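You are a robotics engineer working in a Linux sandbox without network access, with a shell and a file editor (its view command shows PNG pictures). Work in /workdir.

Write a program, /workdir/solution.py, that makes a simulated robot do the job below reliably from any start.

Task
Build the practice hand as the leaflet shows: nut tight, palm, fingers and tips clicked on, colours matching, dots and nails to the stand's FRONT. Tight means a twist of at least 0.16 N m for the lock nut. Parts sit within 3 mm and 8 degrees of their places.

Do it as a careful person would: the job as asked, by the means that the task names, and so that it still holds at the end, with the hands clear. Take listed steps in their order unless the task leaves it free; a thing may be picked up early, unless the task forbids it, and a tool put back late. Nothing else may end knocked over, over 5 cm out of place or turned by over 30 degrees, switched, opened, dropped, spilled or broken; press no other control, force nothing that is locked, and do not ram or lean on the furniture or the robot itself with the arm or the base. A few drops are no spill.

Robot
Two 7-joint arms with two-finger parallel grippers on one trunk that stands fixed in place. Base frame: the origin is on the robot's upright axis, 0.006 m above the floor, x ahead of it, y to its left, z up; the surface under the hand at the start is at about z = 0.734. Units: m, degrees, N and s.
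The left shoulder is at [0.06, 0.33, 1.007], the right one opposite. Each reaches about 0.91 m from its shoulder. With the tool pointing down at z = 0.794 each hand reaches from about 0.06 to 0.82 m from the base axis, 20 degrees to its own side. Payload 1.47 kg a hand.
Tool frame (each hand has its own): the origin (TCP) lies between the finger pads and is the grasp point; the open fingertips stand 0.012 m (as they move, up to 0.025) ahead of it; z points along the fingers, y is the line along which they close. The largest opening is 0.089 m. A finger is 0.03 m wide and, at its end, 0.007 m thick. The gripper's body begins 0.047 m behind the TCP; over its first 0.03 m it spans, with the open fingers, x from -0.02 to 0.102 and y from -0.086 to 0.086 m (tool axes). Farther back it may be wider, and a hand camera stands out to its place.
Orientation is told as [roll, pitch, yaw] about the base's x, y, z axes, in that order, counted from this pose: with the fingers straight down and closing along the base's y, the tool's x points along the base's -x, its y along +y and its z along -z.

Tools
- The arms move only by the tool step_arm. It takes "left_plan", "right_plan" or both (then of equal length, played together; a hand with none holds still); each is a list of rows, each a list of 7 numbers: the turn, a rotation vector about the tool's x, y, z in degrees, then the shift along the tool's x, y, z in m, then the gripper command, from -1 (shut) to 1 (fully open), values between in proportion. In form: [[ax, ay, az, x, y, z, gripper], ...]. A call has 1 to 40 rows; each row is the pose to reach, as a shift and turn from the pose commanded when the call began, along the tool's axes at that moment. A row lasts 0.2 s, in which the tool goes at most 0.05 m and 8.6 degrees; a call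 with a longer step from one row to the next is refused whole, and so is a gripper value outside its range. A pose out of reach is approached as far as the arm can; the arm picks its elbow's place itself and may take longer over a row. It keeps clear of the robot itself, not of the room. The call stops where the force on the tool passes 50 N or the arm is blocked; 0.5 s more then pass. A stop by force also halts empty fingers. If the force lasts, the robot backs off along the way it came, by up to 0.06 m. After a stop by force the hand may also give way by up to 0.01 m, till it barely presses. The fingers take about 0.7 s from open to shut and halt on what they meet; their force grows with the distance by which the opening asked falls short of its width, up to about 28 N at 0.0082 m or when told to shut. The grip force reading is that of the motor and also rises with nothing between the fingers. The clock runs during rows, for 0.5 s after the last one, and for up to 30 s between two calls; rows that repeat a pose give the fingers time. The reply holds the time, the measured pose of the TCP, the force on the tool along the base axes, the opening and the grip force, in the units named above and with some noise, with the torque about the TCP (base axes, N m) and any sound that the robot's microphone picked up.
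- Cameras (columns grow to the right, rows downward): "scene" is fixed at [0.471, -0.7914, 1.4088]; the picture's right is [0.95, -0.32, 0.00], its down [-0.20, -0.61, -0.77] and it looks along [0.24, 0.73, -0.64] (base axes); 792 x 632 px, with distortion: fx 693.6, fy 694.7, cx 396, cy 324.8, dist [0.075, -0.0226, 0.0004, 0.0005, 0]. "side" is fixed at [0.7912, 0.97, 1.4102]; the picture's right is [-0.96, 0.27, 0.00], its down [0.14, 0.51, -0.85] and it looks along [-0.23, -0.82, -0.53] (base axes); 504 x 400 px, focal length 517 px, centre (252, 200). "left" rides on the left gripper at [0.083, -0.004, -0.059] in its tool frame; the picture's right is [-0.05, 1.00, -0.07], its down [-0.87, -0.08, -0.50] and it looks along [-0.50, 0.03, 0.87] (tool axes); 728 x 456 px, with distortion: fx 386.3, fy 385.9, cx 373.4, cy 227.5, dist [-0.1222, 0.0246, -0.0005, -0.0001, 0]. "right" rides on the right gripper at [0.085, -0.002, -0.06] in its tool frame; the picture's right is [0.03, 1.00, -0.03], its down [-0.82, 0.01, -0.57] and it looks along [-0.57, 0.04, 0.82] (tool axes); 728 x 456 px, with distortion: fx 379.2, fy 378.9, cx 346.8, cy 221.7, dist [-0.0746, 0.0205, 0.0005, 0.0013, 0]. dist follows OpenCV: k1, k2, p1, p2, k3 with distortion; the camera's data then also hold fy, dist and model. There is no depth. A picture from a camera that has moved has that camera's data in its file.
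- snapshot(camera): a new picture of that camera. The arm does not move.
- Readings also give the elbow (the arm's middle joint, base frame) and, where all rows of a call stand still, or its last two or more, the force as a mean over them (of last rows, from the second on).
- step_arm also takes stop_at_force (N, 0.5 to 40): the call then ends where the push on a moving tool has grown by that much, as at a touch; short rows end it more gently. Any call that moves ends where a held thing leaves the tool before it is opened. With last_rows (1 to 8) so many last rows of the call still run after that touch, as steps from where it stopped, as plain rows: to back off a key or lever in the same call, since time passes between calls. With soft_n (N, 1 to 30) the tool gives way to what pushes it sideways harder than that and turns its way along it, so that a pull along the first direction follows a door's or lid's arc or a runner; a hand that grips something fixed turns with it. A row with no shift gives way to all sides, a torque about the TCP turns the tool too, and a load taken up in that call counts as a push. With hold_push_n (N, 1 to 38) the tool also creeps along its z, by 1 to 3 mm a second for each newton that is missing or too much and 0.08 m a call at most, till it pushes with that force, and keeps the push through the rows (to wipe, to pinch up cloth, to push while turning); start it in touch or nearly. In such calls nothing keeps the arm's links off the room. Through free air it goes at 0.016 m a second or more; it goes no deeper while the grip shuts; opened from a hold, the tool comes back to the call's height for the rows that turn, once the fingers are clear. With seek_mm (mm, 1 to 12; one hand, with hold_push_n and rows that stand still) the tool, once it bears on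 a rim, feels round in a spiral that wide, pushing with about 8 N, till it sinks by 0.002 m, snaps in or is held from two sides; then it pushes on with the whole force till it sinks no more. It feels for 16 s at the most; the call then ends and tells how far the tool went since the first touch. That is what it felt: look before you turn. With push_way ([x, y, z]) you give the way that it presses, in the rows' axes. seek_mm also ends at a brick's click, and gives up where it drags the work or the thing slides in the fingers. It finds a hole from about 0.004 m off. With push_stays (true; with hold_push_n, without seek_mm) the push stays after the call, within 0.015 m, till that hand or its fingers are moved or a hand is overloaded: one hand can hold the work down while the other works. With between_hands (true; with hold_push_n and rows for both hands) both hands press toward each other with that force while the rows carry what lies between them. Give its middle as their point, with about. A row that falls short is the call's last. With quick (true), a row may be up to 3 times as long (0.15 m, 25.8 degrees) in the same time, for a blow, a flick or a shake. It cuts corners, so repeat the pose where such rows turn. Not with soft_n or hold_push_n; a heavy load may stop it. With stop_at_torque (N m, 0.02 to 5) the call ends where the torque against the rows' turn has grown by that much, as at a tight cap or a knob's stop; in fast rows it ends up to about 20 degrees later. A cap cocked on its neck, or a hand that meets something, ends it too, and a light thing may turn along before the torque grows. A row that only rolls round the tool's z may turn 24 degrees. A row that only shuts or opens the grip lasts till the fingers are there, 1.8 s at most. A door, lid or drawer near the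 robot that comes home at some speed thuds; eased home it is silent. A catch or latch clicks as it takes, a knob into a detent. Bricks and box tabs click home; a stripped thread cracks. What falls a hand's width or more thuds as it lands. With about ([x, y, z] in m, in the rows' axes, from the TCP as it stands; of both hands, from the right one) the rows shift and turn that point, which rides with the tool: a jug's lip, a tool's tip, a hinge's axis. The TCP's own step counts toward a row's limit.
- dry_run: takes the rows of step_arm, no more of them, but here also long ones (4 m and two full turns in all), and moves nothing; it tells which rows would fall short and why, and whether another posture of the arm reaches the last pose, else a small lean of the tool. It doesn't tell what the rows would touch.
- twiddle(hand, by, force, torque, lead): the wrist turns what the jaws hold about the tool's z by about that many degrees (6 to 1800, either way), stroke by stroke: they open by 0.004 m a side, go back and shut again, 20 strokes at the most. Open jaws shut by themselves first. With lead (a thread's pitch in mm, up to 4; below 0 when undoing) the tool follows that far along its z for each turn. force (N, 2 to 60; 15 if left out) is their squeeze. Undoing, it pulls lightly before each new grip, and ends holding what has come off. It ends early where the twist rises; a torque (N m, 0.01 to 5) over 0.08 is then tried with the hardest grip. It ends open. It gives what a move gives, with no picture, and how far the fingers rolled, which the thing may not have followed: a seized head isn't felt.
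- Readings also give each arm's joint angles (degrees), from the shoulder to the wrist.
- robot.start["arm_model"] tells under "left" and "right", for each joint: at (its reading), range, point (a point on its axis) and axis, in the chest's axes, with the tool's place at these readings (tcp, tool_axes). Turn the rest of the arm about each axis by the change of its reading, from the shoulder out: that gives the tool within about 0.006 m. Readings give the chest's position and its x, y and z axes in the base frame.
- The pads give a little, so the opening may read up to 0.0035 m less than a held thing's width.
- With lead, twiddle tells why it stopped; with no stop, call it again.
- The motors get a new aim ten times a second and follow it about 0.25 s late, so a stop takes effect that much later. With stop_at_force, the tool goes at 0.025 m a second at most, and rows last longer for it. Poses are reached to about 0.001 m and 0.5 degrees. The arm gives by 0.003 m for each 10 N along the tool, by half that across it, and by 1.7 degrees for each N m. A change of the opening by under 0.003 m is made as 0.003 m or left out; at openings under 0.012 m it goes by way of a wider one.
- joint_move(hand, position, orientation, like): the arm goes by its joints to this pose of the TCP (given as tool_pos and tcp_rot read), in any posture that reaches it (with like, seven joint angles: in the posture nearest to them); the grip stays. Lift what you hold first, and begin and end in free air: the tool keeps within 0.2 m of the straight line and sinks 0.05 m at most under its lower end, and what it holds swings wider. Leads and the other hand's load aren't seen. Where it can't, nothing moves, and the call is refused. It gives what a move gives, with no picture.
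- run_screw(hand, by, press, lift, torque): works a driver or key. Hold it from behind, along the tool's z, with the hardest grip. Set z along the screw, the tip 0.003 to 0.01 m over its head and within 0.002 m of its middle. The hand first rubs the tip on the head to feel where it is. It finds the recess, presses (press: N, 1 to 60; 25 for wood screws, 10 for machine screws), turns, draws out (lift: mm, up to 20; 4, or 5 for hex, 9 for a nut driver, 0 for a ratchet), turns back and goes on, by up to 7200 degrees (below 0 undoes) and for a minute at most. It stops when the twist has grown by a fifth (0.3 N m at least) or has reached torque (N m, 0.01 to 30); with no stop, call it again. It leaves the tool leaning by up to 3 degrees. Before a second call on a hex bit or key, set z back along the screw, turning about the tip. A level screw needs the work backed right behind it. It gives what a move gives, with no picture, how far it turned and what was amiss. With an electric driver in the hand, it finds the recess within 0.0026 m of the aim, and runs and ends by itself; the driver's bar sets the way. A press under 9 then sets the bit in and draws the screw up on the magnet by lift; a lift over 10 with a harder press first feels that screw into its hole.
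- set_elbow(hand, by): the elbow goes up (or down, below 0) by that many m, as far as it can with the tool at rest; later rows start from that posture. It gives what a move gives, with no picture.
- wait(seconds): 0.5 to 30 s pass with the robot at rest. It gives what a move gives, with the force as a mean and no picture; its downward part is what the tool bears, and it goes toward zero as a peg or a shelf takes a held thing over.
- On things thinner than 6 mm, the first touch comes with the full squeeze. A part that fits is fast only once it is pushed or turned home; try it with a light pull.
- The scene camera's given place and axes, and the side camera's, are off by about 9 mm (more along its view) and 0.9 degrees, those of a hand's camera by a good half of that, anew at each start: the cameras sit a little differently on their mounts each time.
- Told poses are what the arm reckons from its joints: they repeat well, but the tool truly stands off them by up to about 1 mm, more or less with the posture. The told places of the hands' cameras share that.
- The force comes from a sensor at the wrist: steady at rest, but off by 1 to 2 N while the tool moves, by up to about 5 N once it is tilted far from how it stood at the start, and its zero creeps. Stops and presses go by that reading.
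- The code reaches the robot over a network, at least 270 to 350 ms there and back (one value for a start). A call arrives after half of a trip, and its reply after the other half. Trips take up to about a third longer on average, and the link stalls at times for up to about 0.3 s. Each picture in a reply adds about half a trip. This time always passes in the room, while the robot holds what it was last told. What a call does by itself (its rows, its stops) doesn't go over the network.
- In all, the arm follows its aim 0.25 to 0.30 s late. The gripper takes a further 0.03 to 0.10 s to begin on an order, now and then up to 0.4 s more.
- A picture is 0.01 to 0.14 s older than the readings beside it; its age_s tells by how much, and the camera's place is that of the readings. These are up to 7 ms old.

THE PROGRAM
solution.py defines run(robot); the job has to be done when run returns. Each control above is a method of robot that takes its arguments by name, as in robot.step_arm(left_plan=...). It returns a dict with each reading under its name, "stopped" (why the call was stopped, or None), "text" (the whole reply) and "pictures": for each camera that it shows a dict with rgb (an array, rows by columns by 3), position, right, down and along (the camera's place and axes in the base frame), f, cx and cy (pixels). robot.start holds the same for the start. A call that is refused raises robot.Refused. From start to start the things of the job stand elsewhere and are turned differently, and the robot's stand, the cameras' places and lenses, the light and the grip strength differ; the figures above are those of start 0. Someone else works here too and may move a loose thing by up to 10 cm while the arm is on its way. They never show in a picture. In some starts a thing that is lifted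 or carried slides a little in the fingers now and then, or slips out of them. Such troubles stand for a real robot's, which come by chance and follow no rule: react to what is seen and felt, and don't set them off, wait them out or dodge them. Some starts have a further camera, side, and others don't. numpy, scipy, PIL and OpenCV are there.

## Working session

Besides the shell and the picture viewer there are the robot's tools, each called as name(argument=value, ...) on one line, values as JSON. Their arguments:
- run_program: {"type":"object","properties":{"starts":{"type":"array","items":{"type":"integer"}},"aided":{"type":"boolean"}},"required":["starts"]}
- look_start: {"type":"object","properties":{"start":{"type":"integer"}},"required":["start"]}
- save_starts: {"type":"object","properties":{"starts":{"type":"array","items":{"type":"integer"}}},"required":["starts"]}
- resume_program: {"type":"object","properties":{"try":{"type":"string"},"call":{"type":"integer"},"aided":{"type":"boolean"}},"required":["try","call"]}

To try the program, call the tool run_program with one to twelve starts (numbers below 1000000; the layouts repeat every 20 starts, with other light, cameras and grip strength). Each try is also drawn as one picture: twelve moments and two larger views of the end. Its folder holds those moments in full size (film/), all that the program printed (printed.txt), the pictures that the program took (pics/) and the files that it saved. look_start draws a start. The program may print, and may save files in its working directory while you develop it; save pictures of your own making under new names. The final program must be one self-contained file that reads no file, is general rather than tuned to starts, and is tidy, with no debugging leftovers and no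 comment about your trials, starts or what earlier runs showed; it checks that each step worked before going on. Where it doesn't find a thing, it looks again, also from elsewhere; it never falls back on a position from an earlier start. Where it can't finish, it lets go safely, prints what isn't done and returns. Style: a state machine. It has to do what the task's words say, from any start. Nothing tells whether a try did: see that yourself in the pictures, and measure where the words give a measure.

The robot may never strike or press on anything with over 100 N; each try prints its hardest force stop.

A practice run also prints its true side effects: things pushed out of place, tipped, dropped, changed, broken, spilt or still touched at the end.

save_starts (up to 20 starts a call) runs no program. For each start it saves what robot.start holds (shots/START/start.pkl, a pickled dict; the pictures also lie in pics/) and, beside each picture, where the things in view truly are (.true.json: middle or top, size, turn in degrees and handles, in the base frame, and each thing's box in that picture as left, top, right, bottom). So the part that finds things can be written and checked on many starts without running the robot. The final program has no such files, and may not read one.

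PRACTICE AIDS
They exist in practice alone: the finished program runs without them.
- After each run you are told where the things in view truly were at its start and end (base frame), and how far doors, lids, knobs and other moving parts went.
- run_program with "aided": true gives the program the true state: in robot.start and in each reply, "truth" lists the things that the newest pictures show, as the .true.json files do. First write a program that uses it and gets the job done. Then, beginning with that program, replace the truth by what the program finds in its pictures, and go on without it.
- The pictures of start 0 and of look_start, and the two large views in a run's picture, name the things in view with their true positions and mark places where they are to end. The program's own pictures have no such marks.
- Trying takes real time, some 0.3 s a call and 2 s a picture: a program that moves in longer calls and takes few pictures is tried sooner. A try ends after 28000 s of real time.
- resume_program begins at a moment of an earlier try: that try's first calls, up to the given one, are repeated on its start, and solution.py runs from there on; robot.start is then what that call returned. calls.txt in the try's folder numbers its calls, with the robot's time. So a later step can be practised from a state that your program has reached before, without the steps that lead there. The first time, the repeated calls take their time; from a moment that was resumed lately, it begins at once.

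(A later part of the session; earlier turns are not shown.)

```bash
cd /workdir && cat src/c_parts.py src/h_bench.py src/i_mover.py
```

```text
# ---------------------------------------------------------------- the kit

BOARD_X, BOARD_Y, BOARD_THICK = (-390, 390), (-130, 150), 8
ROD_TOP, THREAD_TOP, FOOT_TOP, FOOT_RADIUS = 108, 88, 18.5, 61.5
NUT_WIDTH, PITCH = 41.6, 2.0
TIP_LENGTH = 26.9  # without the nail's free end, which gives way


def peg(x, z, height, a, b, colour="white"):
    return Solid(colour, box((x - a, x + a), (-b, b), (z, z + height - 2)),
                 box((x - a + 0.8, x + a - 0.8), (0.8 - b, b - 0.8), (z + height,)))


def dot(colour, x, y, z, radius):
    return Mark(colour, ring(radius, radius, 0, 12)[:, [0, 2, 1]] + [x, y, z], -Y, 0.3)


def socket(a, b):
    return Mark("hole", box((-a, a), (-b, b), (0,)), -Z, 0.45)


def drum(colour, radius, height):
    return Solid(colour, ring(radius, radius, 0, 32), ring(radius, radius, height, 32))


def bore(top):
    return [Mark("hole", ring(6.2, 6.2, top, 16), Z, 0.55), Mark("hole", ring(6.2, 6.2, 0, 16), -Z, 0.55)]


def shaft(low, high, enough, step=10):
    return Handle(box((0,), (0,), np.arange(low, high + 1)), enough, np.r_[0:360:step], np.r_[-130:131:step // 2])


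def finger_shape(colour, a, length):
    b = 0.93 * a
    body = Solid("skin", ring(a, b, 0), ring(a, b, 0.55 * length), ring(0.92 * a, 0.92 * b, length))
    return Shape([body, peg(0, length, 9, 3.5, 2.25)], [dot(colour, 0, -b - 0.4, 8.2, 3.7), socket(4.35, 2.9)],
                 rests=[(0, 0)] + [(90, roll) for roll in range(0, 360, 90)], handles=[shaft(11, length - 1, 19)])


def tip_shape(colour, a):
    b = 0.92 * a
    body = [ring(s * a, s * b, z) for s, z in ((1, 0), (1, 12), (0.89, 20.2), (0.61, 25), (0.24, TIP_LENGTH))]
    nail = [ring(0.75 * a * np.sin(t), 1.6 * np.sin(t), 13.5 * np.cos(t), 10) + [0, -0.92 * b, 20]
            for t in np.radians([8, 35, 62, 90, 118, 145, 172])]
    return Shape([Solid("skin", *body), Solid(colour, *nail)], [socket(3.85, 2.6)],
                 rests=[(0, 0), (87, 0)] + [(94, roll) for roll in (70, 135, 180, 225, 290)], handles=[shaft(2, 22, 19)])


@dataclass(frozen=True)
class Digit:
    name: str
    colour: str
    x: float
    z: float
    half_width: float
    length: float


DIGITS = (Digit("thumb", "red", 61, 44, 10.5, 30), Digit("index", "pink", 34.5, 90, 9.0, 46),
          Digit("middle", "purple", 11.5, 90, 9.25, 55), Digit("ring", "teal", -11.5, 90, 8.85, 49),
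          Digit("little", "yellow", -34.5, 90, 8.0, 34))


def palm_shape():
    wrist, *hand = [ring(a, b, z, 28, 3) for a, b, z in (
        (23.9, 17.8, 0), (28.4, 17.5, 19), (41, 16.6, 45), (46.8, 13.8, 77), (45.8, 10.9, 90))]
    ball = [ring(a, b, z, 20, 2, x) for a, b, z, x in (
        (11.9, 14.6, 18.1, 33.3), (21.8, 13.4, 35.4, 49.7), (23.2, 12.2, 44, 50.9))]
    faces = Handle(box((-8, 0, 8), (0,), range(34, 71, 4)), 18, np.r_[0, 180], np.r_[-90:91:10])
    sides = Handle(box((0,), (0,), range(2, 13)), 9, np.r_[70:111:5, 250:291:5], np.r_[-140:141:5],
                   bite=7.5, top=14.5, fence=tuple(box(range(27, 50, 3), range(-9, 10, 3), (14,))))
    pegs = Handle(box((0,), (0,), range(92, 101)), 18, np.r_[90, 270], np.r_[-80:81:5], bottom=91, weak=True)
    return Shape([Solid("skin", *hand), Solid("skin", wrist, hand[0]), Solid("skin", *ball)]
                 + [peg(d.x, d.z, 12, 4.05, 2.55) for d in DIGITS],
                 [dot(d.colour, min(d.x, 57), -14.3, d.z - 8, 4.3) for d in DIGITS] + [socket(5.3, 3.2)],
                 rests=[(0, 0), (93, 0), (93, 180)], handles=[faces, sides, pegs])


PALM = palm_shape()
COLLAR = Shape([drum("brass", 28.1, 14)], bore(6) + [Mark("brass", ring(r, r, 14, 32), Z, 0.3) for r in (24.2, 28)],
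               rests=[(0, 0), (180, 0)], handles=[shaft(1, 13, 10, 20)], keyed=False)
SLEEVE = Shape([drum("skin", 23.5, 52)], bore(52) + [Mark("skin", ring(23.5, 23.5, 52, 32), Z, 0.3)],
               rests=[(0, 0), (90, 0)], handles=[shaft(10, 51, 22, 20)], keyed=False)
NUT = Shape([drum("black", NUT_WIDTH / 2, 12)], bore(12), handles=[shaft(1, 11, 8, 20)], keyed=False)
STAND = Shape([Solid("black", *[ring(r, r, z, 48) for r, z in ((FOOT_RADIUS, 0), (FOOT_RADIUS, 15), (58, FOOT_TOP))]),
               Solid("steel", ring(5.8, 5.8, 18, 16), ring(5.8, 5.8, THREAD_TOP, 16)),
               peg(0, THREAD_TOP, ROD_TOP - THREAD_TOP, 4.75, 2.65, "steel")])
PINS = Shape([Solid("steel", box((-2.5, 2.5), (-2.5, 2.5), (0, 7)) + [side * x, y, 0])
              for side, y in ((1, -60), (-1, 40)) for x in range(110, 331, 55)])
BOARD = Shape(STAND.solids, [Mark("grey", box(BOARD_X, BOARD_Y, (0,)), Z)])


class Stage(IntEnum):
    LOOSE = auto()
    MOUNTED = auto()
    CHECKED = auto()


@dataclass(eq=False)
class Part:
    """A part of the kit: where it is, and its seat on its parent (on the stand, if it has none).

    It meets its peg or rod at travel above the seat, and slides on freely to less than proud above it.
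    """
    name: str
    shape: Shape
    seat: np.ndarray
    travel: float
    proud: float
    parent: "Part" = None
    pose: np.ndarray = None
    last_seen: np.ndarray = None
    stage: Stage = Stage.LOOSE
    fast: bool = False
    moves: int = 0
    fastenings: int = 0
    setbacks: int = 0

    @property
    def centre(self):
        return apply(self.pose, self.shape.middle)

    @property
    def is_finger(self):
        return self.parent is not None and self.parent.shape is PALM

    @property
    def is_tip(self):
        return self.parent is not None and self.parent.is_finger

    def lose(self):
        self.last_seen, self.pose, self.stage = self.centre, None, Stage.LOOSE


def make_kit():
    """The parts in the leaflet's order."""
    on_rod = [Part(name, shape, shift(z * Z), ROD_TOP - z, proud) for name, shape, z, proud in (
        ("collar", COLLAR, 20, 5), ("sleeve", SLEEVE, 26, 4), ("nut", NUT, 78, 16), ("palm", PALM, 92.2, 9))]
    fingers = [Part(f"{d.name} finger", finger_shape(d.colour, d.half_width, d.length), shift([d.x, 0, d.z]), 12, 7.5, on_rod[-1])
               for d in DIGITS]
    tips = [Part(f"{d.name} tip", tip_shape(d.colour, 0.92 * d.half_width), shift(d.length * Z), 9, 5.5, finger)
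            for d, finger in zip(DIGITS, fingers)]
    return on_rod + fingers + tips


# ---------------------------------------------------------------- the work place

def zone(*corners):
    return Solid(None, *corners)


TABLE_EDGE = BOARD_Y[0] - 61
UNSEEN = Shape([zone(box((250, 1500), (-1500, 1500), (0, 895))), zone(box((885, 1500), (-1500, 1500), (0, 1100)))])
OFF_LIMITS = Shape(dict(
    board=zone(box(BOARD_X, BOARD_Y, (-50, 0))),
    table=zone(box((-1000, 1000), (TABLE_EDGE, 900), (-700, -BOARD_THICK))),
    tub=zone(box((-900, -428), (-190, 260), (-50, 78)), box((-900, -470), (-150, 200), (145,))),
    towel=zone(box((490, 900), (-190, 200), (-50, 0)), box((540, 900), (-190, 200), (65,))),
    leaflet=zone(box((-480, 300), (177, 600), (-50, -8)), box((-480, 300), (290, 600), (320,)))).values())
TRUNK = Shape([zone(box((-200, 110), (-240, 240), (0, 1030))), zone(box((-200, 205), (-490, 490), (0, 750)))])


class Bench:
    """What is known of the work place: the board, the stand, the parts and the room that the arms keep out of."""

    def __init__(self, parts):
        self.parts, self.board, self.stand, self.surveyed = parts, None, None, False

    def loose(self):
        """The shapes and poses of the parts that lie about."""
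        return [(p.shape, p.pose) for p in self.parts if p.pose is not None and p.stage is Stage.LOOSE]

    def things(self, but=()):
        """The shapes and poses of all that stands on the table."""
        fixed = [] if self.board is None else [(STAND, self.stand), (PINS, self.board)]
        return fixed + [(p.shape, p.pose) for p in self.parts if p.pose is not None and p not in but]

    def built(self):
        """The stand with the parts that are known to sit on it, as one shape."""
        return joined([(STAND, WORLD)] + [(p.shape, inv(self.stand) @ p.pose) for p in self.parts if p.stage is Stage.CHECKED])

    def move_stand(self, T):
        for part in self.parts:
            if part.stage >= Stage.MOUNTED:
                part.pose = T @ inv(self.stand) @ part.pose
        self.stand = T

    def seat(self, part):
        return (part.parent.pose if part.parent else self.stand) @ part.seat

    def summit(self):
        """The height of the highest point of what is built so far."""
        return max([self.stand[2, 3] + ROD_TOP] + [p.pose[2, 3] + p.shape.height for p in self.parts if p.stage >= Stage.MOUNTED])

    def ground(self, points):
        """The height of the stand's foot, the board or the table under points."""
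        x, y, _ = np.moveaxis(apply(inv(self.board), points), -1, 0)
        outside = np.max([BOARD_X[0] - x, x - BOARD_X[1], BOARD_Y[0] - y, y - BOARD_Y[1]], 0)
        on_foot = norm(points[..., :2] - self.stand[:2, 3]) < FOOT_RADIUS - 2
        return self.board[2, 3] - BOARD_THICK * (outside > 0) + FOOT_TOP * on_foot

    def room(self, points):
        """The least distance of points from each of the zones that are off limits."""
        zones = [(TRUNK, WORLD), (UNSEEN, WORLD) if self.board is None else (OFF_LIMITS, self.board)]
        return np.array([solid.distance(local).min() for shape, T in zones
                         for local in [apply(inv(T), points)] for solid in shape.solids])


# ---------------------------------------------------------------- moving about

LINK_RADIUS = 55.0
DETOURS = (50 * Z, 120 * Z, 170 * Z, 230 * Z, 70 * Z + 50 * X, 100 * (Z - X), 330 * Z - 80 * X)
EYE, SIGHT = np.array([84.0, 0, -60]), unit([-0.42, 0, 0.91])


@dataclass
class Hold:
    """A part in the jaws, with its pose in the tool's axes: as last seen, and as it was gripped or last slid."""
    part: "Part"
    pose: np.ndarray
    width: float

    def __post_init__(self):
        self.gripped = self.pose


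def box_gaps(boxes, points):
    """The distance from each box to the nearest of the points."""
    d = np.maximum(boxes[:, None, 0] - points, points - boxes[:, None, 1])
    return (norm(np.maximum(d, 0)) + np.minimum(d.max(-1), 0)).min(1, initial=1e3)


def box_corners(boxes):
    return boxes[:, list(itertools.product((0, 1), repeat=3)), np.arange(3)]


class Mover:
    """Takes the arms from posture to posture, clear of the work and of each other."""

    def __init__(self, rig, bench):
        self.rig, self.bench = rig, bench
        self.holds, self.trails = dict.fromkeys(HANDS), {hand: [] for hand in HANDS}
        self.homes = {hand: self.home_posture(hand) for hand in HANDS}

    def home_posture(self, hand):
        arm = self.rig.arms[hand]
        postures = arm.postures(pose(frame([0.6, 0, -1], X), arm.shoulder * [1, 1.2, 1] + [400, 0, 90]))
        return postures[np.argmin(arm.strain(postures) + abs(postures[:, [2, 6]]).sum(1) / 200)]

    def check_hold(self, hand):
        hold = self.holds[hand]
        if hold and self.rig.opening(hand) < 0.6 * hold.width:
            self.holds[hand], hold.part.last_seen = None, self.rig.tool(hand)[:3, 3]
            self.rig.jaws(hand, hold.width)
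            raise Trouble(f"the {hold.part.name} slipped out of the jaws")

    def held_pose(self, hand):
        return self.rig.tool(hand) @ self.holds[hand].pose

    def tool_for(self, hand, T, any_yaw):
        """The tool's pose that gives the held part the pose T; with any_yaw it is turned no more than need be."""
        if any_yaw:
            now = self.held_pose(hand)[:3, :3]
            T = pose(turn_onto(now @ T[2, :3], Z) @ now, T[:3, 3])
        return T @ inv(self.holds[hand].pose)

    def links(self, hand, joints):
        """The tool's pose, and the centres of balls that hold the arm."""
        arm = self.rig.arms[hand]
        T, (elbow, bend, wrist, back, neck) = arm.forward(joints)
        return T, np.vstack([np.linspace(arm.shoulder, elbow, 5), (elbow + bend) / 2, np.linspace(bend, wrist, 6), back, neck])

    def boxes(self, hand, opening=None):
        hold = self.holds[hand]
        opening = round(self.rig.opening(hand) if opening is None else opening)
        if hold is None:
            return gripper_boxes(opening, opening)
        corners = apply(hold.pose, hold.part.shape.corners)
        return np.r_[gripper_boxes(opening, opening), [[corners.min(0), corners.max(0)]]]

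    def gauge(self, hand, opening=None, beside=None):
        """A function that tells an arm's clearances in a posture, beside the other arm as it stands or is given."""
        boxes, other = self.boxes(hand, opening), OTHER[hand]
        corners = box_corners(boxes).reshape(-1, 3)
        low, high = corners.min(0) - 40, corners.max(0) + 40
        there, balls = self.links(other, self.rig.joints(other) if beside is None else beside)
        grip = [(gripper_shape(round(self.rig.opening(other))), there)]
        if self.holds[other]:
            grip.append((self.holds[other].part.shape, there @ self.holds[other].pose))
        clouds = [np.vstack([apply(T, shape.sketch) for shape, T in things]) for things in (grip, self.bench.things()) if things]

        def clearance(joints):
            T, own = self.links(hand, joints)
            gaps = []
            for cloud in clouds:
                local = apply(inv(T), cloud)
                gaps += [box_gaps(boxes, local[((local > low) & (local < high)).all(1)]).min(), cdist(own, cloud).min() - LINK_RADIUS]
            return np.r_[gaps, box_gaps(boxes, apply(inv(T), balls)).min() - LINK_RADIUS - 10,
                         cdist(own, balls).min() - 2 * LINK_RADIUS - 15,
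                         self.bench.room(apply(T, corners)), self.bench.room(own[3:]) - LINK_RADIUS,
                         3 * (box_gaps(boxes, apply(inv(T), own[:10])).min() - LINK_RADIUS)]
        return clearance

    def passable(self, hand, start, end, clearance, ends):
        """Whether the arm can swing straight from one posture to another; near the ends it may pass closer."""
        arm = self.rig.arms[hand]
        shares = np.sin(np.linspace(0, np.pi / 2, int(abs(end - start).max() / 2) + 8))[:, None] ** 2
        way = start + shares * (end - start)
        places = arm.forward(way)[0][:, :3, 3]
        if (norm(places - places[0] - shares * (places[-1] - places[0])).max() > 160
                or places[:, 2].min() < min(places[0, 2], places[-1, 2]) - 35):
            return False
        needed = np.minimum(np.min([gaps + 0.25 * norm(places - place)[:, None] for place, gaps in ends], 0), 28)
        return all((clearance(way[i]) > needed[i]).all() for i in np.argsort(np.arange(len(way)) * 0.618 % 1)[::-1])

    def waypoints(self, hand, start, goal, extra):
        """Postures by which an arm may go: where it has been, above and behind the straight way, and some at random."""
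        arm = self.rig.arms[hand]
        first, last = arm.forward(np.array([start, goal]))[0]
        nodes = [self.homes[hand], *self.trails[hand][-5:-1], arm.nudged(start, -70 * first[:3, 2]), arm.nudged(goal, -70 * last[:3, 2])]
        steps = itertools.product((0, 0.3, 0.5, 0.7, 1), DETOURS, [0])
        strays = zip(DICE.random(extra), DICE.normal(130 * Z - 50 * X, 80, (extra, 3)), DICE.normal(0, 20, (extra, 7)))
        for share, step, bend in (*steps, *strays):
            between = start + share * (goal - start) + bend
            nodes.append(arm.nudged(between, blend(first, last, share)[:3, 3] + step - arm.forward(between)[0][:3, 3]))
        return nodes

    def route(self, hand, goal, extra=0):
        """The postures by which the arm gets to the goal, or None. A part is best carried low over the board."""
        arm, start, clearance = self.rig.arms[hand], self.rig.joints(hand), self.gauge(hand)
        ends = [(arm.forward(q)[0][:3, 3], np.minimum(clearance(q), 8) - 2) for q in (start, goal)]
        if self.passable(hand, start, goal, clearance, ends):
            return [goal]
        nodes = [start, goal] + [q for q in self.waypoints(hand, start, goal, extra) if clearance(q).min() > 10]
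        _, depth, height = apply(WORLD if self.bench.board is None else inv(self.bench.board), arm.forward(np.array(nodes))[0][:, :3, 3]).T
        peril = bool(self.holds[hand]) * ((height / 30) ** 2 + 2 * np.maximum(BOARD_Y[0] + 40 - depth, 0))
        cost = cdist(nodes, nodes, "chebyshev") + 20 + 30 * arm.strain(np.array(nodes)) + peril
        while True:
            before = dijkstra(cost, indices=0, return_predecessors=True)[1]
            if before[1] < 0:
                return None
            path = [1]
            while path[0]:
                path.insert(0, before[path[0]])
            for i, j in itertools.pairwise(path):
                if not self.passable(hand, nodes[i], nodes[j], clearance, ends):
                    cost[i, j] = cost[j, i] = 0
                    break
            else:
                return [nodes[i] for i in path[1:]]

    def is_at(self, hand, posture):
        return abs(posture - self.rig.joints(hand)).max() < 12 and max(apart(self.rig.tool(hand), self.links(hand, posture)[0])) < 3

    def travel(self, hand, goal, route=None):
        if self.is_at(hand, goal):
            return
        other = OTHER[hand]
        route = route or self.route(hand, goal) or self.route(hand, goal, 40)
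        if route is None and not self.holds[other] and (way_home := self.route(other, self.homes[other], 40)):
            self.travel(other, self.homes[other], way_home)
            route = self.route(hand, goal, 80)
        if route is None:
            raise Trouble(f"no free way for the {hand} arm")
        for posture in route:
            self.sweep_to(hand, posture)
            self.trails[hand].append(self.rig.joints(hand))

    def sweep_to(self, hand, goal):
        """Swings straight to a posture, in stretches so short that the robot takes no way of its own."""
        start = self.rig.joints(hand)
        tools = self.rig.arms[hand].forward(np.linspace(start, goal, 9))[0]
        turned = sum(apart(A, B)[1] for A, B in itertools.pairwise(tools))
        for posture in np.linspace(start, goal, int(max(abs(goal - start).max() / 40, turned / 50)) + 2)[1:]:
            stopped = self.rig.swing(hand, posture)["stopped"]
            self.check_hold(hand)
            if stopped:
                raise Trouble(f"the {hand} arm was stopped: {stopped}")

    def park(self, hand):
        self.travel(hand, self.homes[hand])

    def posture(self, hand, *poses, near=None):
        """The easiest posture at the first pose from which the arm can go on through the others, and its cost."""
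        arm, later, cost = self.rig.arms[hand], None, 0
        for T in reversed(poses):
            postures = arm.postures(T)
            if not len(postures):
                return None, np.inf
            if later is not None:
                step = cdist(postures, later, "chebyshev")
                cost = (cost + np.where(step < 35, step / 30, np.inf)).min(1)
            later, cost = postures, cost + arm.strain(postures) / len(poses)
        cost += abs(later - (self.rig.joints(hand) if near is None else near)).max(1) / 150
        return (later[cost.argmin()] if np.isfinite(cost.min()) else None), cost.min()

    def viewpoint(self, hand, target, way, distance, rolls=range(0, 360, 30), besides=(None,)):
        """The easiest posture, free beside some of the other arm, in which a hand's camera looks at a target, and its cost."""
        options, gauges = [], [self.gauge(hand, beside=beside) for beside in besides]
        upright = frame(way, Z + 0.3 * unit(target - self.rig.arms[hand].shoulder))
        for roll in rolls:
            R = upright @ rot(2, roll) @ frame(SIGHT, X).T
            options.append(self.posture(hand, pose(R, target - distance * unit(way) - R @ EYE)))
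        for posture, cost in sorted(options, key=itemgetter(1)):
            if posture is not None and all(clearance(posture).min() > 14 for clearance in gauges):
                return posture, cost
        return None, np.inf


def downward(azimuth, slope):
    """The direction that runs along an azimuth and so many degrees below the level."""
    return rot(2, azimuth) @ rot(1, slope) @ X
```

```bash
cd /workdir && cat src/d_arm.py; cat dev/L.sh dev/F.sh dev/e19.py dev/ed.py; cat dev/rp.py; cat dev/s1.py; ls runs | tail -20
```

```text
# ---------------------------------------------------------------- the robot

FULL_OPEN = 88.8
# How an outstretched arm gives for each N: in mm outward, sideways and up, and in degrees of sag.
GIVE, SAG = np.array([[0.4, 0, 0.2], [0, 0.75, 0], [0.2, 0, 0.88]]), 0.08
TOOL_DOWN = np.diag([-1.0, 1.0, -1.0])


def fingertip(opening):
    """How far the fingertips stand ahead of the TCP; they swing on 55 mm links."""
    return np.sqrt(55 ** 2 - (opening / 2 - 9) ** 2) - 30


@lru_cache(maxsize=None)
def gripper_boxes(narrow, wide):
    """Boxes (low and high corner, tool axes) that hold the gripper between two openings; pads first."""
    far, near, y0, y1 = fingertip(max(narrow, min(wide, 18))), fingertip(wide), narrow / 2, wide / 2
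    jaw = [((-16, y0, near - 39), (16, y1 + 6.6, far)),
           ((-9, y0 + 6, near - 41), (9, y1 + 13, far - 10)),
           ((-16, y0 + 4, -47), (16, y1 + 18, far - 39)),
           ((-8, y0 + 4, near - 70), (8, y1 + 31, far - 47)),
           ((-8, 20, -85), (8, 51 + 0.78 * y1, far - 58 - 0.35 * y0))]
    mirrored = [((a[0], -b[1], a[2]), (b[0], -a[1], b[2])) for a, b in jaw]
    body = [((-24, -51, -82), (38, 51, -46)), ((-38, -53, -175), (38, 53, -82)),
            ((-55, -19, -120), (-30, 19, -80)), ((30, -7, -125), (66, 7, -93)),
            ((66, -20, -105), (112, 20, -54))]
    return np.array([b for pair in zip(jaw, mirrored) for b in pair] + body, float)


@lru_cache(maxsize=None)
def gripper_shape(opening, with_camera=True):
    boxes = gripper_boxes(opening, opening)
    return Shape([Solid(None, box(*b.T)) for b in (boxes if with_camera else boxes[:-2])])


def open_pads_shape():
    """The outline of the open jaws, exact enough to tell where a hand camera sits."""
    end, y, t = fingertip(FULL_OPEN), FULL_OPEN / 2, np.radians([0, 30, 60, 90])
    x, z = np.r_[12.15 + 3.85 * np.cos(t), 16], np.r_[end - 3.85 * (1 - np.sin(t)), end - 36]
    solids = []
    for side in (1, -1):
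        layers = [np.c_[flip * x * (1 - bevel / 16), np.full(5, side * (y + depth)), z - bevel]
                  for depth, bevel in ((0.1, 1.15), (2.4, 0), (6.85, 0)) for flip in (1, -1)]
        solids += [Solid("black", *layers),
                   Solid("black", box((-9.3, 9.3), (side * (y + 6), side * (y + 12.9)), (end - 41, end - 10.3))),
                   Solid(None, box((-18, 18), (side * (y - 1), side * (y + 25)), (end - 70, end - 33)))]
    return Shape(solids)


class Trouble(Exception):
    """A step did not go as planned."""


class Refusal(Trouble):
    """The robot refused a call, and nothing moved."""


class Kinematics:
    """Forward and inverse kinematics of one arm."""

    UPPER, FORE, HAND = np.array([[52.5, 0, 293], [-77.5, 0, 342.5], [-76, 0, 246.9]])
    FLANGE = np.diag([-1.0, -1.0, 1.0])
    STRETCH = 645.0

    def __init__(self, model, chest):
        self.shoulder = (np.array(chest) + model["point"][0]) * 1e3
        self.low, self.high = np.array(model["range"]).T
        self.sense = np.where(np.arange(7) % 2, 1, np.sign(model["axis"][0][2]))
        self.zeros = np.zeros(7)

    def forward(self, joints):
        """The tool's pose, and the places of the elbow, the forearm's bend, the wrist and the hand's back."""
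        q = np.moveaxis((joints + self.zeros) * self.sense, -1, 0)
        upper = rot(2, q[0]) @ rot(1, q[1]) @ rot(2, q[2])
        fore = upper @ rot(1, q[3])
        hand = fore @ rot(2, q[4]) @ rot(1, q[5])
        elbow = self.shoulder + upper @ self.UPPER
        wrist = elbow + fore @ self.FORE
        links = [elbow, elbow + fore @ [-77.5, 0, 110], wrist, wrist + hand @ [-76, 0, 0], wrist + hand @ [-76, 0, 60]]
        return pose(hand @ rot(2, q[6]) @ self.FLANGE, wrist + hand @ self.HAND), np.stack(links, -2)

    def told(self, joints):
        """The tool's pose as the robot reckons it, not knowing its joints' zero errors."""
        return self.forward(joints - self.zeros)[0]

    def correction(self, joints):
        return inv(self.told(joints)) @ self.forward(joints)[0]

    def stretch(self, T):
        """The least distance from the shoulder at which the wrist can be for a pose."""
        x, y, z = (self.shoulder - T[:3, 3]) @ T[:3, :3]
        return np.hypot(np.hypot(x, y) + self.HAND[0], z + self.HAND[2])

    def postures(self, T):
        """Joint angles that reach a pose, one set for each of many angles of the last joint."""
        if self.stretch(T) > self.STRETCH:
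            return np.zeros((0, 7))
        q7 = np.repeat(np.arange(-171.0, 172, 2), 2)
        hand = T[:3, :3] @ self.FLANGE @ rot(2, -q7)
        wrist = T[:3, 3] - hand @ self.HAND - self.shoulder
        span, way = norm(wrist), unit(wrist)
        a, b = norm(self.UPPER), norm(self.FORE)
        with np.errstate(invalid="ignore"):
            q4 = np.degrees(np.arccos((span ** 2 - a * a - b * b) / (2 * a * b))) + angle_between(self.UPPER, self.FORE)
            local = self.UPPER + rot(1, q4) @ self.FORE
            lean = heading((local[:, 2], local[:, 0]))
            wx, wz = (way * hand[:, :, 0]).sum(1), (way * hand[:, :, 2]).sum(1)
            swing = np.degrees(np.arccos(np.cos(np.radians(q4 - lean)) / np.hypot(wx, wz)))
            q6 = wrap(heading((wz, -wx)) + swing * np.resize([1, -1], len(q7)))
        good = np.isfinite(q6) & (span < self.STRETCH)
        q4, q6, q7, hand, way, lean = (v[good] for v in (q4, q6, q7, hand, way, lean))
        hinge = unit(np.cross(way, (hand @ rot(1, -q6))[:, :, 2]))
        upper = np.stack([np.cross(hinge, way), hinge, way], 2) @ rot(1, -lean)
        fore = upper @ rot(1, q4)
        q5 = heading(((hinge * hand[:, :, 1]).sum(1), -(fore[:, :, 0] * hand[:, :, 1]).sum(1)))
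        q1, q3 = heading(upper[:, :2, 2].T), heading((-upper[:, 2, 0], upper[:, 2, 1]))
        q2 = np.degrees(np.arccos(np.clip(upper[:, 2, 2], -1, 1)))
        both = np.r_[np.c_[q1, q2, q3, q4, q5, q6, q7], np.c_[wrap(q1 + 180), -q2, wrap(q3 + 180), q4, q5, q6, q7]]
        both = both * self.sense - self.zeros
        return both[self.allowed(both)]

    def allowed(self, joints):
        return ((joints > self.low + 8) & (joints < self.high - 8)).all(-1)

    def strain(self, joints):
        """How awkward postures are: near a joint's end, stretched, folded, with the wrist bent back or the elbow low."""
        used = (2 * joints - self.low - self.high) / (self.high - self.low)
        elbow = self.forward(joints)[1][..., 0, 2] - self.shoulder[2]
        excess = np.maximum(joints[..., [3, 3, 5]] * [-1, 1, -1] + [55, -130, -35], 0)
        return (used ** 6).sum(-1) + norm(excess / 20) ** 2 + (300 - elbow) / 300

    def nudged(self, joints, offset):
        """The nearest posture that has the TCP shifted by offset, however the tool then points."""
        goal = self.forward(joints)[0][:3, 3] + offset
        for _ in range(6):
            here, *moved = self.forward(joints + np.r_[np.zeros((1, 7)), np.eye(7)])[0][:, :3, 3]
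            slope = moved - here
            joints = joints + slope @ np.linalg.solve(slope.T @ slope + np.eye(3), goal - here)
        return np.clip(joints, self.low + 9, self.high - 9)


class Rig:
    """The robot's controls, its latest readings and what it was last told."""

    def __init__(self, robot):
        self.robot, self.reading, self.swaying, self.clicks = robot, robot.start, False, 0
        self.arms = {h: Kinematics(robot.start["arm_model"][h], robot.start["chest position"]) for h in HANDS}
        self.asked = {h: self.opening(h) for h in HANDS}
        self.commanded = {h: self.told(h) for h in HANDS}

    def call(self, control, **arguments):
        try:
            reply = getattr(self.robot, control)(**arguments)
        except self.robot.Refused as refusal:
            raise Refusal(f"{control} was refused: {refusal}") from None
        if "left_tool_pos" in reply:
            self.reading, self.swaying = reply, control == "joint_move"
        self.clicks += any(sound in str(reply.get("heard")) for sound in ("snap", "click"))
        return reply

    def settle(self):
        if self.swaying:
            self.call("wait", seconds=0.5)

    def told(self, hand):
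        R = Rotation.from_euler("xyz", self.reading[f"{hand}_tcp_rot"], degrees=True).as_matrix()
        return pose(R @ TOOL_DOWN, np.array(self.reading[f"{hand}_tool_pos"]) * 1e3)

    def tool(self, hand):
        return self.told(hand) @ self.arms[hand].correction(self.joints(hand))

    def joints(self, hand):
        return np.array(self.reading[f"{hand}_joint angles"])

    def opening(self, hand):
        return self.reading[f"{hand}_gripper_width"] * 1e3

    def force(self, hand):
        return np.array(self.reading[f"{hand}_ft_force"])

    def torque(self, hand, point):
        """The torque on the tool about a point, in N m."""
        lever = (self.tool(hand)[:3, 3] - point) / 1e3
        return np.array(self.reading[f"{hand}_torque"]) + np.cross(lever, self.force(hand))

    def play(self, hand, steps, **options):
        """Runs rows, given as steps from the pose last commanded."""
        grip = float(np.clip(2 * self.asked[hand] / FULL_OPEN - 1, -1, 1))
        rows = [[*turn_of(step).tolist(), *(step[:3, 3] / 1e3).tolist(), grip] for step in steps]
        reply = self.call("step_arm", **{f"{hand}_plan": rows}, **options)
        strayed = reply["stopped"] or options.keys() & {"hold_push_n", "soft_n"}
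        self.commanded[hand] = self.told(hand) if strayed else self.commanded[hand] @ steps[-1]
        return reply

    def glide(self, hand, *goals, pace=20.0, **options):
        """Moves the tool along straight lines through the goals, by pace mm a row."""
        back = inv(self.commanded[hand] @ self.arms[hand].correction(self.joints(hand)))
        steps = []
        for A, B in itertools.pairwise([WORLD] + [back @ goal for goal in goals]):
            distance, angle = apart(A, B)
            count = int(max(distance / pace, angle / 8)) + 1
            steps += [blend(A, B, (i + 1) / count) for i in range(count)]
        while True:
            reply = self.play(hand, steps[:40], **options)
            if reply["stopped"] or len(steps) <= 40:
                return reply
            steps = [inv(steps[39]) @ step for step in steps[40:]]

    def lean(self, hand, force, axes):
        """Adds a force to what the tool exerts, by aiming as much farther as the arm gives, and keeps it to some axes."""
        tool = self.tool(hand)
        outward = frame(Z, tool[:3, 3] - self.arms[hand].shoulder)
        aim = pose(turn(-SAG * force[2] * outward[:, 1]) @ axes, tool[:3, 3] + outward @ GIVE @ outward.T @ force)
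        return self.play(hand, [blend(WORLD, inv(tool) @ aim, share) for share in (0.33, 0.67, 1, 1, 1)])

    def jaws(self, hand, opening):
        self.asked[hand] = opening
        return self.play(hand, [WORLD])

    def swing(self, hand, joints):
        T = self.arms[hand].told(joints)
        angles = Rotation.from_matrix(T[:3, :3] @ TOOL_DOWN).as_euler("xyz", degrees=True)
        reply = self.call("joint_move", hand=hand, position=(T[:3, 3] / 1e3).tolist(),
                          orientation=angles.tolist(), like=joints.tolist())
        self.commanded[hand] = self.told(hand) if reply["stopped"] else T
        return reply


#!/bin/bash
# L.sh 14_3 : compact log
IFS=_ read a b <<< "$1"; f=$(printf "/workdir/runs/%03d_start%s/log.txt" $a $b)
awk '/^  [0-9]/{n=$1} {print (/^  /?"":n" ") $0}' $f | sed -E 's/ \([0-9]s\)//; s/ +/ /g; s/\[ /[/g; s/ \]/]/g; s/ true tilt / T /; s/ tilt / /; s/ yaw /,/g; s/stop_at_force/sf/; s/'"'"'//g; s/ finger/F/g; s/ tip/T/g'
#!/bin/bash
/workdir/dev/L.sh $1 | awk -v a=$2 -v b=$3 '$1>=a && $1<=b' | grep -vE "${4:-snap|joint|step_|bear|withdraw}" | cut -c1-185


def run(robot):
    watchdog(600); job, K = resumed(robot, '16_16', 328); H = job.hands; rig = H.rig; h = 'left'; p = K['thumb tip']
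    rig.call('wait', seconds=1)
    goal = rig.tool(h); goal[:3, 3] = [727.6, 80.2, 943.1]; _S['aim'] = goal @ job.mover.holds[h].pose
    print(H.slide_on(h, goal, 0)); H.push_home(h, goal); print(p.fast)
    print(job.eyes.review(p, ['left', 'right']))
    print(_S['truth']['red nail fingertip'], _S['truth']['practice thumb'])
def sub(f,a,b,n=1):
    f='/workdir/'+f;s=open(f).read(); assert a in s,(f,a); open(f,'w').write(s.replace(a,b,n))
def between(f,a,b,new):
    f='/workdir/'+f;s=open(f).read();i=s.index(a);j=s.index(b,i) if b else len(s);open(f,'w').write(s[:i]+new+s[j:])
from data import *
class Stub(Replay):
    def __init__(s,run):
        n=int(run.split('start')[1]);f=run+'/start.pkl'
        s.start=pickle.load(open(f if os.path.exists(f) else f'/workdir/shots/{n}/start.pkl','rb'))
def rdir(run): return run if '/' in run else '/workdir/runs/%03d_start%s'%(int(run.split('_')[0]),run.split('_')[1])
def rec(run,k): return pickle.load(open(f'{rdir(run)}/v{k:04d}.pkl','rb'))
def ids(run): return sorted(int(f[-8:-4]) for f in glob.glob(rdir(run)+'/v0*.pkl')+glob.glob(rdir(run)+'/v1*.pkl')+glob.glob(rdir(run)+'/v2*.pkl'))
def getview(run,k):
    r=rec(run,k);v=View(dict(r['pic'],rgb=cv2.imdecode(r['pic']['rgb'],1)),r['hand'],r['joints']);v.pose,v.tool,v.grey=r['pose'],r['tool'],r['grey']
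    v.blockers=[(gripper_shape(round(r['openings'][h]),h!=v.hand),r['tools'][h]) for h in HANDS];v.rec=r;v.id=k
    return v
def state(run,k):
    r=rec(run,k);rig=Rig(Stub(rdir(run)));kit=make_kit();bench=Bench(kit);mover=Mover(rig,bench);eyes=Eyes(mover)
    rig.reading=r['reading'];bench.board=r['board'];bench.stand=r.get('stand',r['board']);eyes.cameras.mounts=r['mounts'];K={p.name:p for p in kit}
    for h in HANDS:
        rig.arms[h].zeros=r['zeros'][h];x=r['holds'][h];mover.holds[h]=x and Hold(K[x[0]],*x[1:])
    for p,(T,f) in zip(kit,r['parts']): p.pose,p.stage=T,Stage(min(3,f if 'stand' in r else 1+3*f))
    return eyes,K,{n:r['truth'].get(m) for n,m in NAMES.items()}
def M(ims,cols,labels=None): mont(ims,cols,'/workdir/v/m.png',labels=labels)
from rp import *
def crop(v,things,c,half,px=420,draw=True):
    m=v.project(c);s=px/(2*half*v.focal[0]/norm(c-v.pose[:3,3]))
    im=cv2.warpAffine(v.rgb,np.array([[s,0,px/2-s*m[0]],[0,s,px/2-s*m[1]]]),(px,px),flags=cv2.INTER_CUBIC)
    for sh,T in things if draw else []:
        P,N=outline(sh,T,v,[t for t in things if t[0] is not sh])
        for q in (v.project(P,T)-m)*s+px/2: cv2.circle(im,(int(q[0]*16),int(q[1]*16)),14,(0,255,0),-1,cv2.LINE_AA,4)
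    return im
if __name__=='__main__':
  ims=[]
  for a in sys.argv[1:]:
    run,k=a.split(':');k=int(k);eyes,K,TR=state(run,k);v=getview(run,k);held=eyes.held()
    ims.append(crop(v,held+eyes.bench.things(),held[0][1][:3,3]+5*Z,35,400))
  M(ims,min(4,len(ims)),sys.argv[1:])
022_start115
022_start116
022_start118
022_start119
023_start206
023_start208
023_start215
023_start219
024_start200
024_start202
024_start203
024_start204
024_start205
024_start209
024_start210
024_start211
024_start212
024_start213
024_start214
024_start217
```

```bash
cd /workdir/dev && ./L.sh 24_212 | awk '$1>=960 && $1<=1075' | grep -v "snap\|joint" | cut -c1-175
```

```text
962 confirm thumbT q0.64 [603.4 171.1 766.6] 0.4,177.1 | err [0.4 -0.9 0.6] T 0,176.0
 963 t1838 step_ r [588.5 174.2 783.3] F [-0.2 0.4 -0.2] Tz-0.02 w31.2 {sf: 5.0} 
 964 t1840 step_ r [592. 174. 780.9] F [-0.2 -0.1 -0.3] Tz0.03 w31.2 {sf: 5.0} 
 965 t1842 step_ r [591.8 174.4 781.3] F [-0.6 0.9 0.9] Tz0.04 w18.5 
 966 t1845 step_ r [591.5 174.5 821.3] F [-0.2 0. -0.6] Tz0.02 w18.5 {sf: 20} 
967 sight_held q0.98 [602.2 171.9 807.1] 3.3,176.9 | err [0.2 -0.1 1.1] T 3,171.0 inhand [-16.6 -0.1 28.3]
967 put_on right
975 sight_held q0.96 [690.3 17.5 1029.2] 0.3,-83.6 | err [0.3 -0.5 1.2] T 0,-90.0 inhand [-16.4 -0.1 27.9]
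 976 t1863 step_ r [689.3 6.4 962.6] F [0.1 -0.5 -1.] Tz0.01 w18.5 {sf: 5.0} 
983 track s[0.72, 0.72, 0.72] [684.4 79.7] -83.3 true [684. 79.] -84.0
983 sight_held q0.84 [690.6 17.7 948.7] 0.2,-83.5 | err [0.6 -0.3 0.7] T 0,-90.0 inhand [-16.4 -0.3 28.1]
983 aim 2 [689.1 7.9 947.] move [-0. 1.4 -15.6] turn [0.2 -0. 0.1]
 984 t1876 step_ r [688.9 7.8 958.5] F [-0.1 -0.6 -0.7] Tz-0.02 w18.5 {sf: 5.0} 
986 track s[0.72, 0.72, 0.72] [684.3 79.7] -83.4 true [684. 79.] -84.0
986 sight_held q0.79 [690.4 19. 944.7] 0.2,-83.5 | err [0.4 -0. 0.7] T 0,-90.0 inhand [-16.3 -0.3 28.1]
986 aim 2 [689.1 8.2 946.6] move [0.2 0.5 -11.8] turn [0. -0.1 0.1]
 987 t1879 step_ r [688.5 8.6 958.8] F [0.1 -0.5 -0.8] Tz0.00 w18.5 {sf: 5.0} 
 988 t1882 step_ r [688.6 8.4 956.4] F [0.1 -0.3 0.1] Tz0.01 w18.5 {sf: 4} {stopped: row 10: touch}
 989 t1884 step_ r [688.7 8.3 956.3] F [0.5 -0.3 5.5] Tz0.01 w18.5 
989 bear 6 load [0.4 0.2 6.3] turned [0.2 0. -0.1] off [-0.4 0.1 9.7]
 990 t1885 step_ r [688.9 7. 955.9] F [0. -0.3 -0.8] Tz0.00 w18.5 
 991 t1887 step_ r [689.7 6.1 958.3] F [0. -0.5 -0.9] Tz0.00 w18.5 {sf: 15} 
991 slide_on thumbT k0 False off [0.6 -2. 11.7]
993 track s[0.71, 0.71, 0.71] [684.3 79.7] -83.4 true [684. 79.] -84.0
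993 sight_held q0.85 [691.3 17.4 944.2] 0.5,-83.6 | err [1.3 -0.6 1.2] T 1,-90.0 inhand [-16.5 -0.3 28.4]
993 aim 2 [689.3 7.3 947.2] move [-0.4 1. -11.2] turn [-0.4 -0. 0.1]
 994 t1891 step_ r [689.4 6.5 959.3] F [0. -0.6 -1.] Tz0.01 w18.5 {sf: 5.0} 
 995 t1894 step_ r [689.6 6.4 954.7] F [0.3 -0.3 0.2] Tz0.01 w18.5 {sf: 4} {stopped: row 14: touch}
 996 t1896 step_ r [689.3 6.8 954.2] F [0.6 -1.2 4.1] Tz-0.02 w18.5 
996 bear 6 load [0.6 -0.6 5.1] turned [0. 0.1 -0.1] off [-0.1 -0.4 7.]
 997 t1898 step_ r [689.4 6.9 953.7] F [-1.1 -3.1 10.4] Tz0.05 w18.5 
997 bear 11 load [-1.1 -2.5 11.4] turned [-0.3 -0.1 0.3] off [0.1 -0.4 6.5]
 998 t1900 step_ r [689.3 6.6 953.6] F [1.6 -1.3 14.2] Tz0.08 w18.5 
998 bear 16 load [1.6 -0.7 15.2] turned [-0. 0. 0.2] off [-0.1 -0.5 6.4]
 999 t1902 step_ r [689.3 6.5 953.6] F [1.2 -2.3 20.2] Tz0.15 w18.5 
999 bear 21 load [1.2 -1.7 21.2] turned [0.3 0.1 -0.3] off [0. -0.5 6.5]
 1000 t1904 step_ r [689.5 6.7 953.6] F [0.6 -4.2 23.7] Tz0.08 w18.5 
1000 bear 26 load [0.6 -3.6 24.7] turned [-0.1 0.3 -0.1] off [0.1 -0.5 6.4]
 1001 t1906 step_ r [689.6 6.7 952.7] F [2.6 -2.8 29.] Tz0.09 w18.5 
1001 bear 31 load [2.6 -2.2 30.] turned [0.1 0.1 0.2] off [0.2 -0.3 5.6]
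1001 slide_on thumbT k0 True off [0.2 -0.3 5.6]
 1002 t1908 step_ r [689.7 7.3 952.7] F [-3.3 -5.3 11.5] Tz0.08 w18.5 
1002 bear 11 load [-3.3 -4.7 12.5] turned [-0.5 0.1 0.1] off [0.3 -0.2 5.4]
 1003 t1912 step_ r [689.6 7.8 952.7] F [-2.5 -4.1 10.7] Tz0.03 w18.5 
 1004 t1914 step_ r [689.5 7.3 952.6] F [-0.5 -2.2 12.4] Tz0.08 w18.5 
1004 bear 14 load [-0.5 -1.6 13.4] turned [0.1 -0.1 -0.3] off [0.3 0.2 5.5]
 1005 t1917 step_ r [689.5 7.3 952.5] F [0.9 -2.3 12.3] Tz0.07 w18.5 
 1006 t1919 step_ r [689.4 7.2 952.4] F [-0.7 -2.5 13.2] Tz0.07 w18.5 
1006 bear 14 load [-0.7 -1.9 14.2] turned [0.4 -0.3 0.1] off [0.2 0.3 5.3]
 1007 t1923 step_ r [689.6 7.3 952.4] F [-0.5 -2.3 13.3] Tz0.10 w18.5 
 1008 t1925 step_ r [689.5 7.3 952.4] F [-0.3 -3.2 13.4] Tz0.10 w18.5 
1008 bear 14 load [-0.3 -2.6 14.4] turned [0.3 -0. -0.1] off [0.2 0.4 5.3]
 1009 t1929 step_ r [689.4 7.6 952.5] F [-0.1 -2.8 13.2] Tz0.07 w18.5 
 1010 t1931 step_ r [689.6 7.6 952.4] F [0.4 -2.7 12.4] Tz0.06 w18.5 
1010 bear 14 load [0.4 -2.1 13.4] turned [-0.1 0.1 0.2] off [0.2 0.4 5.2]
 1011 t1934 step_ r [689.6 7.5 952.4] F [0.9 -2.3 12.] Tz0.01 w18.5 
 1012 t1936 step_ r [689.4 7.6 952.4] F [0.9 -2.4 15.5] Tz0.15 w18.5 
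1012 bear 16 load [0.9 -1.8 16.5] turned [-0.1 -0.2 -0.] off [0.2 0.4 5.2]
 1013 t1938 step_ r [689.5 7.6 952.4] F [-0.8 -3.6 20.2] Tz0.11 w18.5 
1013 bear 21 load [-0.8 -3. 21.2] turned [0.1 0. -0.1] off [0.2 0.5 5.3]
 1014 t1940 step_ r [689.4 7.6 952.3] F [2.3 -1.9 23.7] Tz0.06 w18.5 
1014 bear 26 load [2.3 -1.3 24.7] turned [0.1 0. 0.1] off [0.1 0.5 5.2]
 1015 t1942 step_ r [689.3 7.7 951.8] F [2.6 -2.9 28.8] Tz0.15 w18.5 
1015 bear 31 load [2.6 -2.3 29.8] turned [0. 0.2 -0.1] off [-0.1 0.6 4.6]
 1016 t1944 step_ r [689.5 7.9 941.3] F [4.4 -2.5 22.6] Tz0.10 w18.5 
1016 bear 36 load [4.4 -1.9 23.6] turned [-0.4 0.5 -0.3] off [0. 0.6 -6.]
 1017 t1946 step_ r [689.6 8.1 941.5] F [0.1 -0.9 1.5] Tz-0.01 w18.5 
 1018 t1947 step_ r [689.4 8.2 940.5] F [0.1 -0.4 -0.7] Tz0.02 w24.4 
 1019 t1949 step_ r [689.5 7.9 949.4] F [0.1 -0.7 -1.1] Tz0.01 w24.4 {sf: 5.0} 
 1020 t1950 step_ r [689.5 8. 949.3] F [0.2 -0.6 -1.2] Tz0.01 w18.7 
 1021 t1952 step_ r [689.2 7.6 946.6] F [0.9 -1.4 9.9] Tz0.00 w18.7 
1021 bear 14 load [0.9 -0.8 10.9] turned [0. 0.4 0.1] off [-0.3 0.5 -0.6]
 1022 t1956 step_ r [689.3 7. 946.1] F [2.1 -1.7 8.6] Tz0.10 w18.7 
 1023 t1958 step_ r [689.2 7. 946.] F [0.6 -2.8 14.4] Tz0.10 w18.7 
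1023 bear 16 load [0.6 -2.2 15.4] turned [0.1 0.1 -0.] off [-0.1 -0.1 -1.2]
 1024 t1962 step_ r [689.4 6.8 945.6] F [1.2 -2.7 15.] Tz0.17 w19.1 
 1025 t1964 step_ r [689.3 6.8 945.6] F [-0.1 -3.7 17.2] Tz0.18 w19.1 
1025 bear 18 load [-0.1 -3.1 18.2] turned [0.1 0. 0.2] off [-0. -0.3 -1.6]
 1026 t1968 step_ r [689.4 6.8 945.] F [0. -3.6 16.] Tz0.21 w19.1 
 1027 t1969 step_ r [689.4 6.8 945.] F [0. -0.9 0.9] Tz0.01 w19.1 
 1028 t1970 step_ r [689.5 6.9 943.8] F [0.1 -0.5 -0.7] Tz0.01 w24.9 
 1029 t1972 step_ r [689.1 8.1 949.6] F [0. -0.5 -1.] Tz0.00 w24.9 {sf: 5.0} 
 1030 t1973 step_ r [689.3 8. 949.6] F [0.5 -0.5 -0.8] Tz0.00 w19.1 
 1031 t1975 step_ r [689.4 7.8 949.5] F [0.3 -2.3 17.2] Tz0.07 w19.1 
1031 bear 18 load [0.3 -1.7 18.2] turned [0.1 0.3 -0.1] off [-0. 0.7 2.3]
 1032 t1979 step_ r [689.5 7.7 948.9] F [2.7 -0.3 15.5] Tz0.10 w19.1 
 1033 t1981 step_ r [689.6 7.8 948.9] F [-1.6 -5.5 21.3] Tz0.14 w19.1 
1033 bear 22 load [-1.6 -4.9 22.3] turned [-0.1 0.2 -0.2] off [0.2 0.6 1.7]
 1034 t1984 step_ r [689.4 8.3 947.2] F [1.5 -2.4 18.4] Tz0.19 w19.1 
 1035 t1986 step_ r [689.3 8.6 944.8] F [-0.1 -3.4 23.1] Tz0.17 w19.1 
1035 bear 26 load [-0.1 -2.8 24.1] turned [-0.1 0.1 0.1] off [-0. 1.4 -2.3]
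 1036 t1990 step_ r [689. 8.6 943.8] F [1.8 -2.5 21.9] Tz0.17 w19.1 
 1037 t1992 step_ r [689. 8.8 943.8] F [0. -0.8 1.5] Tz0.04 w19.1 
 1038 t1993 step_ r [689. 8.7 943.6] F [0.3 -0.5 -0.7] Tz0.04 w24.9 
 1039 t1995 step_ r [689.4 7.5 948.8] F [0.3 -0.5 -1.] Tz0.03 w24.9 {sf: 5.0} 
 1040 t1996 step_ r [689.4 7.6 949.] F [-0.2 -0.3 -0.8] Tz0.02 w19.1 
 1041 t1998 step_ r [689.5 7.5 948.8] F [1.9 -2. 18.] Tz0.12 w19.1 
1041 bear 20 load [1.9 -1.4 19.] turned [-0.1 0.4 -0.] off [-0. 0.3 1.6]
 1042 t2002 step_ r [689.2 7.7 947.6] F [2.7 -1.2 16.9] Tz0.19 w19.1 
 1043 t2004 step_ r [689.2 7.7 947.5] F [0. -4. 23.1] Tz0.22 w19.1 
1043 bear 25 load [0. -3.4 24.1] turned [-0.1 0.1 0.1] off [-0.2 0.5 0.3]
 1044 t2007 step_ r [689.2 7.8 944.7] F [2.8 -1.4 20.] Tz0.22 w19.1 
 1045 t2009 step_ r [689.2 7.9 944.7] F [-0.3 -5.5 28.9] Tz0.26 w19.1 
1045 bear 30 load [-0.3 -4.9 29.9] turned [0.1 0.3 0.1] off [-0.3 0.8 -2.5]
 1046 t2013 step_ r [689.1 8. 940.2] F [1.5 -4.1 23.1] Tz0.21 w19.1 
 1047 t2014 step_ r [689.2 8.1 940.3] F [-0.5 -1.8 1.3] Tz0.06 w19.1 
1047 release thumbT clicks 0 off [-0.4 0.8 -6.9]
 1048 t2016 step_ r [689.1 8.1 939.7] F [0. -0.5 -0.7] Tz-0.02 w26.0 
 1049 t2018 step_ r [686.4 -21.2 964.4] F [0.1 -0.7 -1.3] Tz0.00 w26.0 {sf: 10} 
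1051 track s[0.76, 0.76, 0.76] [684.1 80.3] -83.7 true [683. 80.] -84.0
1051 on_seat thumbT q0.44 [-1. 0.4 1.5] [-0.3 -3.4 -5.3] SEAT [690.5 19.6 932.9] 0.0,-83.7 | err [0.5 -2.4 -3.1] T 13,-83.0
1051 press thumbT
 1056 t2029 step_ r [686.6 -21.1 964.9] F [-0.1 -0.5 -1.2] Tz-0.02 w0.0 
 1059 t2035 step_ r [697.3 6.4 966.6] F [-0.3 -0.9 -0.9] Tz-0.05 w0.0 {sf: 5.0} 
 1060 t2038 step_ r [697.2 6.4 962.2] F [0.4 -0.6 0.] Tz0.01 w0.0 {sf: 4} {stopped: row 13: touch}
 1061 t2040 step_ r [696.8 6.8 962.] F [0.7 -0.6 4.5] Tz-0.01 w0.0 
1061 bear 6 load [1. 0.3 5.4] turned [0.3 0.3 -0.]
 1062 t2042 step_ r [696.6 7.5 962.2] F [0.2 -2.4 10.5] Tz0.02 w0.0 
1062 bear 11 load [0.5 -1.5 11.4] turned [-0.2 0.2 -0.]
 1063 t2044 step_ r [696.4 7.4 962.] F [0.4 -2. 15.2] Tz0.03 w0.0 
1063 bear 16 load [0.7 -1.1 16.1] turned [0.3 0.3 -0.1]
 1064 t2046 step_ r [696.2 7.3 962.] F [1. -2.6 19.6] Tz-0.04 w0.0 
1064 bear 21 load [1.3 -1.7 20.5] turned [0.4 0.1 -0.3]
 1065 t2048 step_ r [696.2 7.5 962.] F [2.1 -3.4 25.3] Tz-0.03 w0.0 
1065 bear 26 load [2.4 -2.5 26.2] turned [0.1 0.1 -0.1]
 1066 t2050 step_ r [696.3 7.5 962.] F [0.9 -4.5 29.1] Tz-0.07 w0.0 
1066 bear 31 load [1.2 -3.6 30.] turned [0.1 0.1 -0.]
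 1067 t2052 step_ r [696.4 7.7 962.] F [1.4 -5.1 35.] Tz-0.05 w0.0 
1067 bear 36 load [1.7 -4.2 35.9] turned [-0.2 0.4 0.2]
 1068 t2054 step_ r [696.4 7.7 961.9] F [1.2 -6.1 39.8] Tz0.03 w0.0 
1068 bear 40 load [1.5 -5.2 40.7] turned [-0. 0.3 -0.1]
 1069 t2056 step_ r [696.3 7.7 962.3] F [-0.1 -0.9 0.3] Tz-0.05 w0.0 
 1070 t2057 step_ r [697.6 6.9 995.8] F [-0.1 -0.7 -1.] Tz-0.03 w0.0 
```

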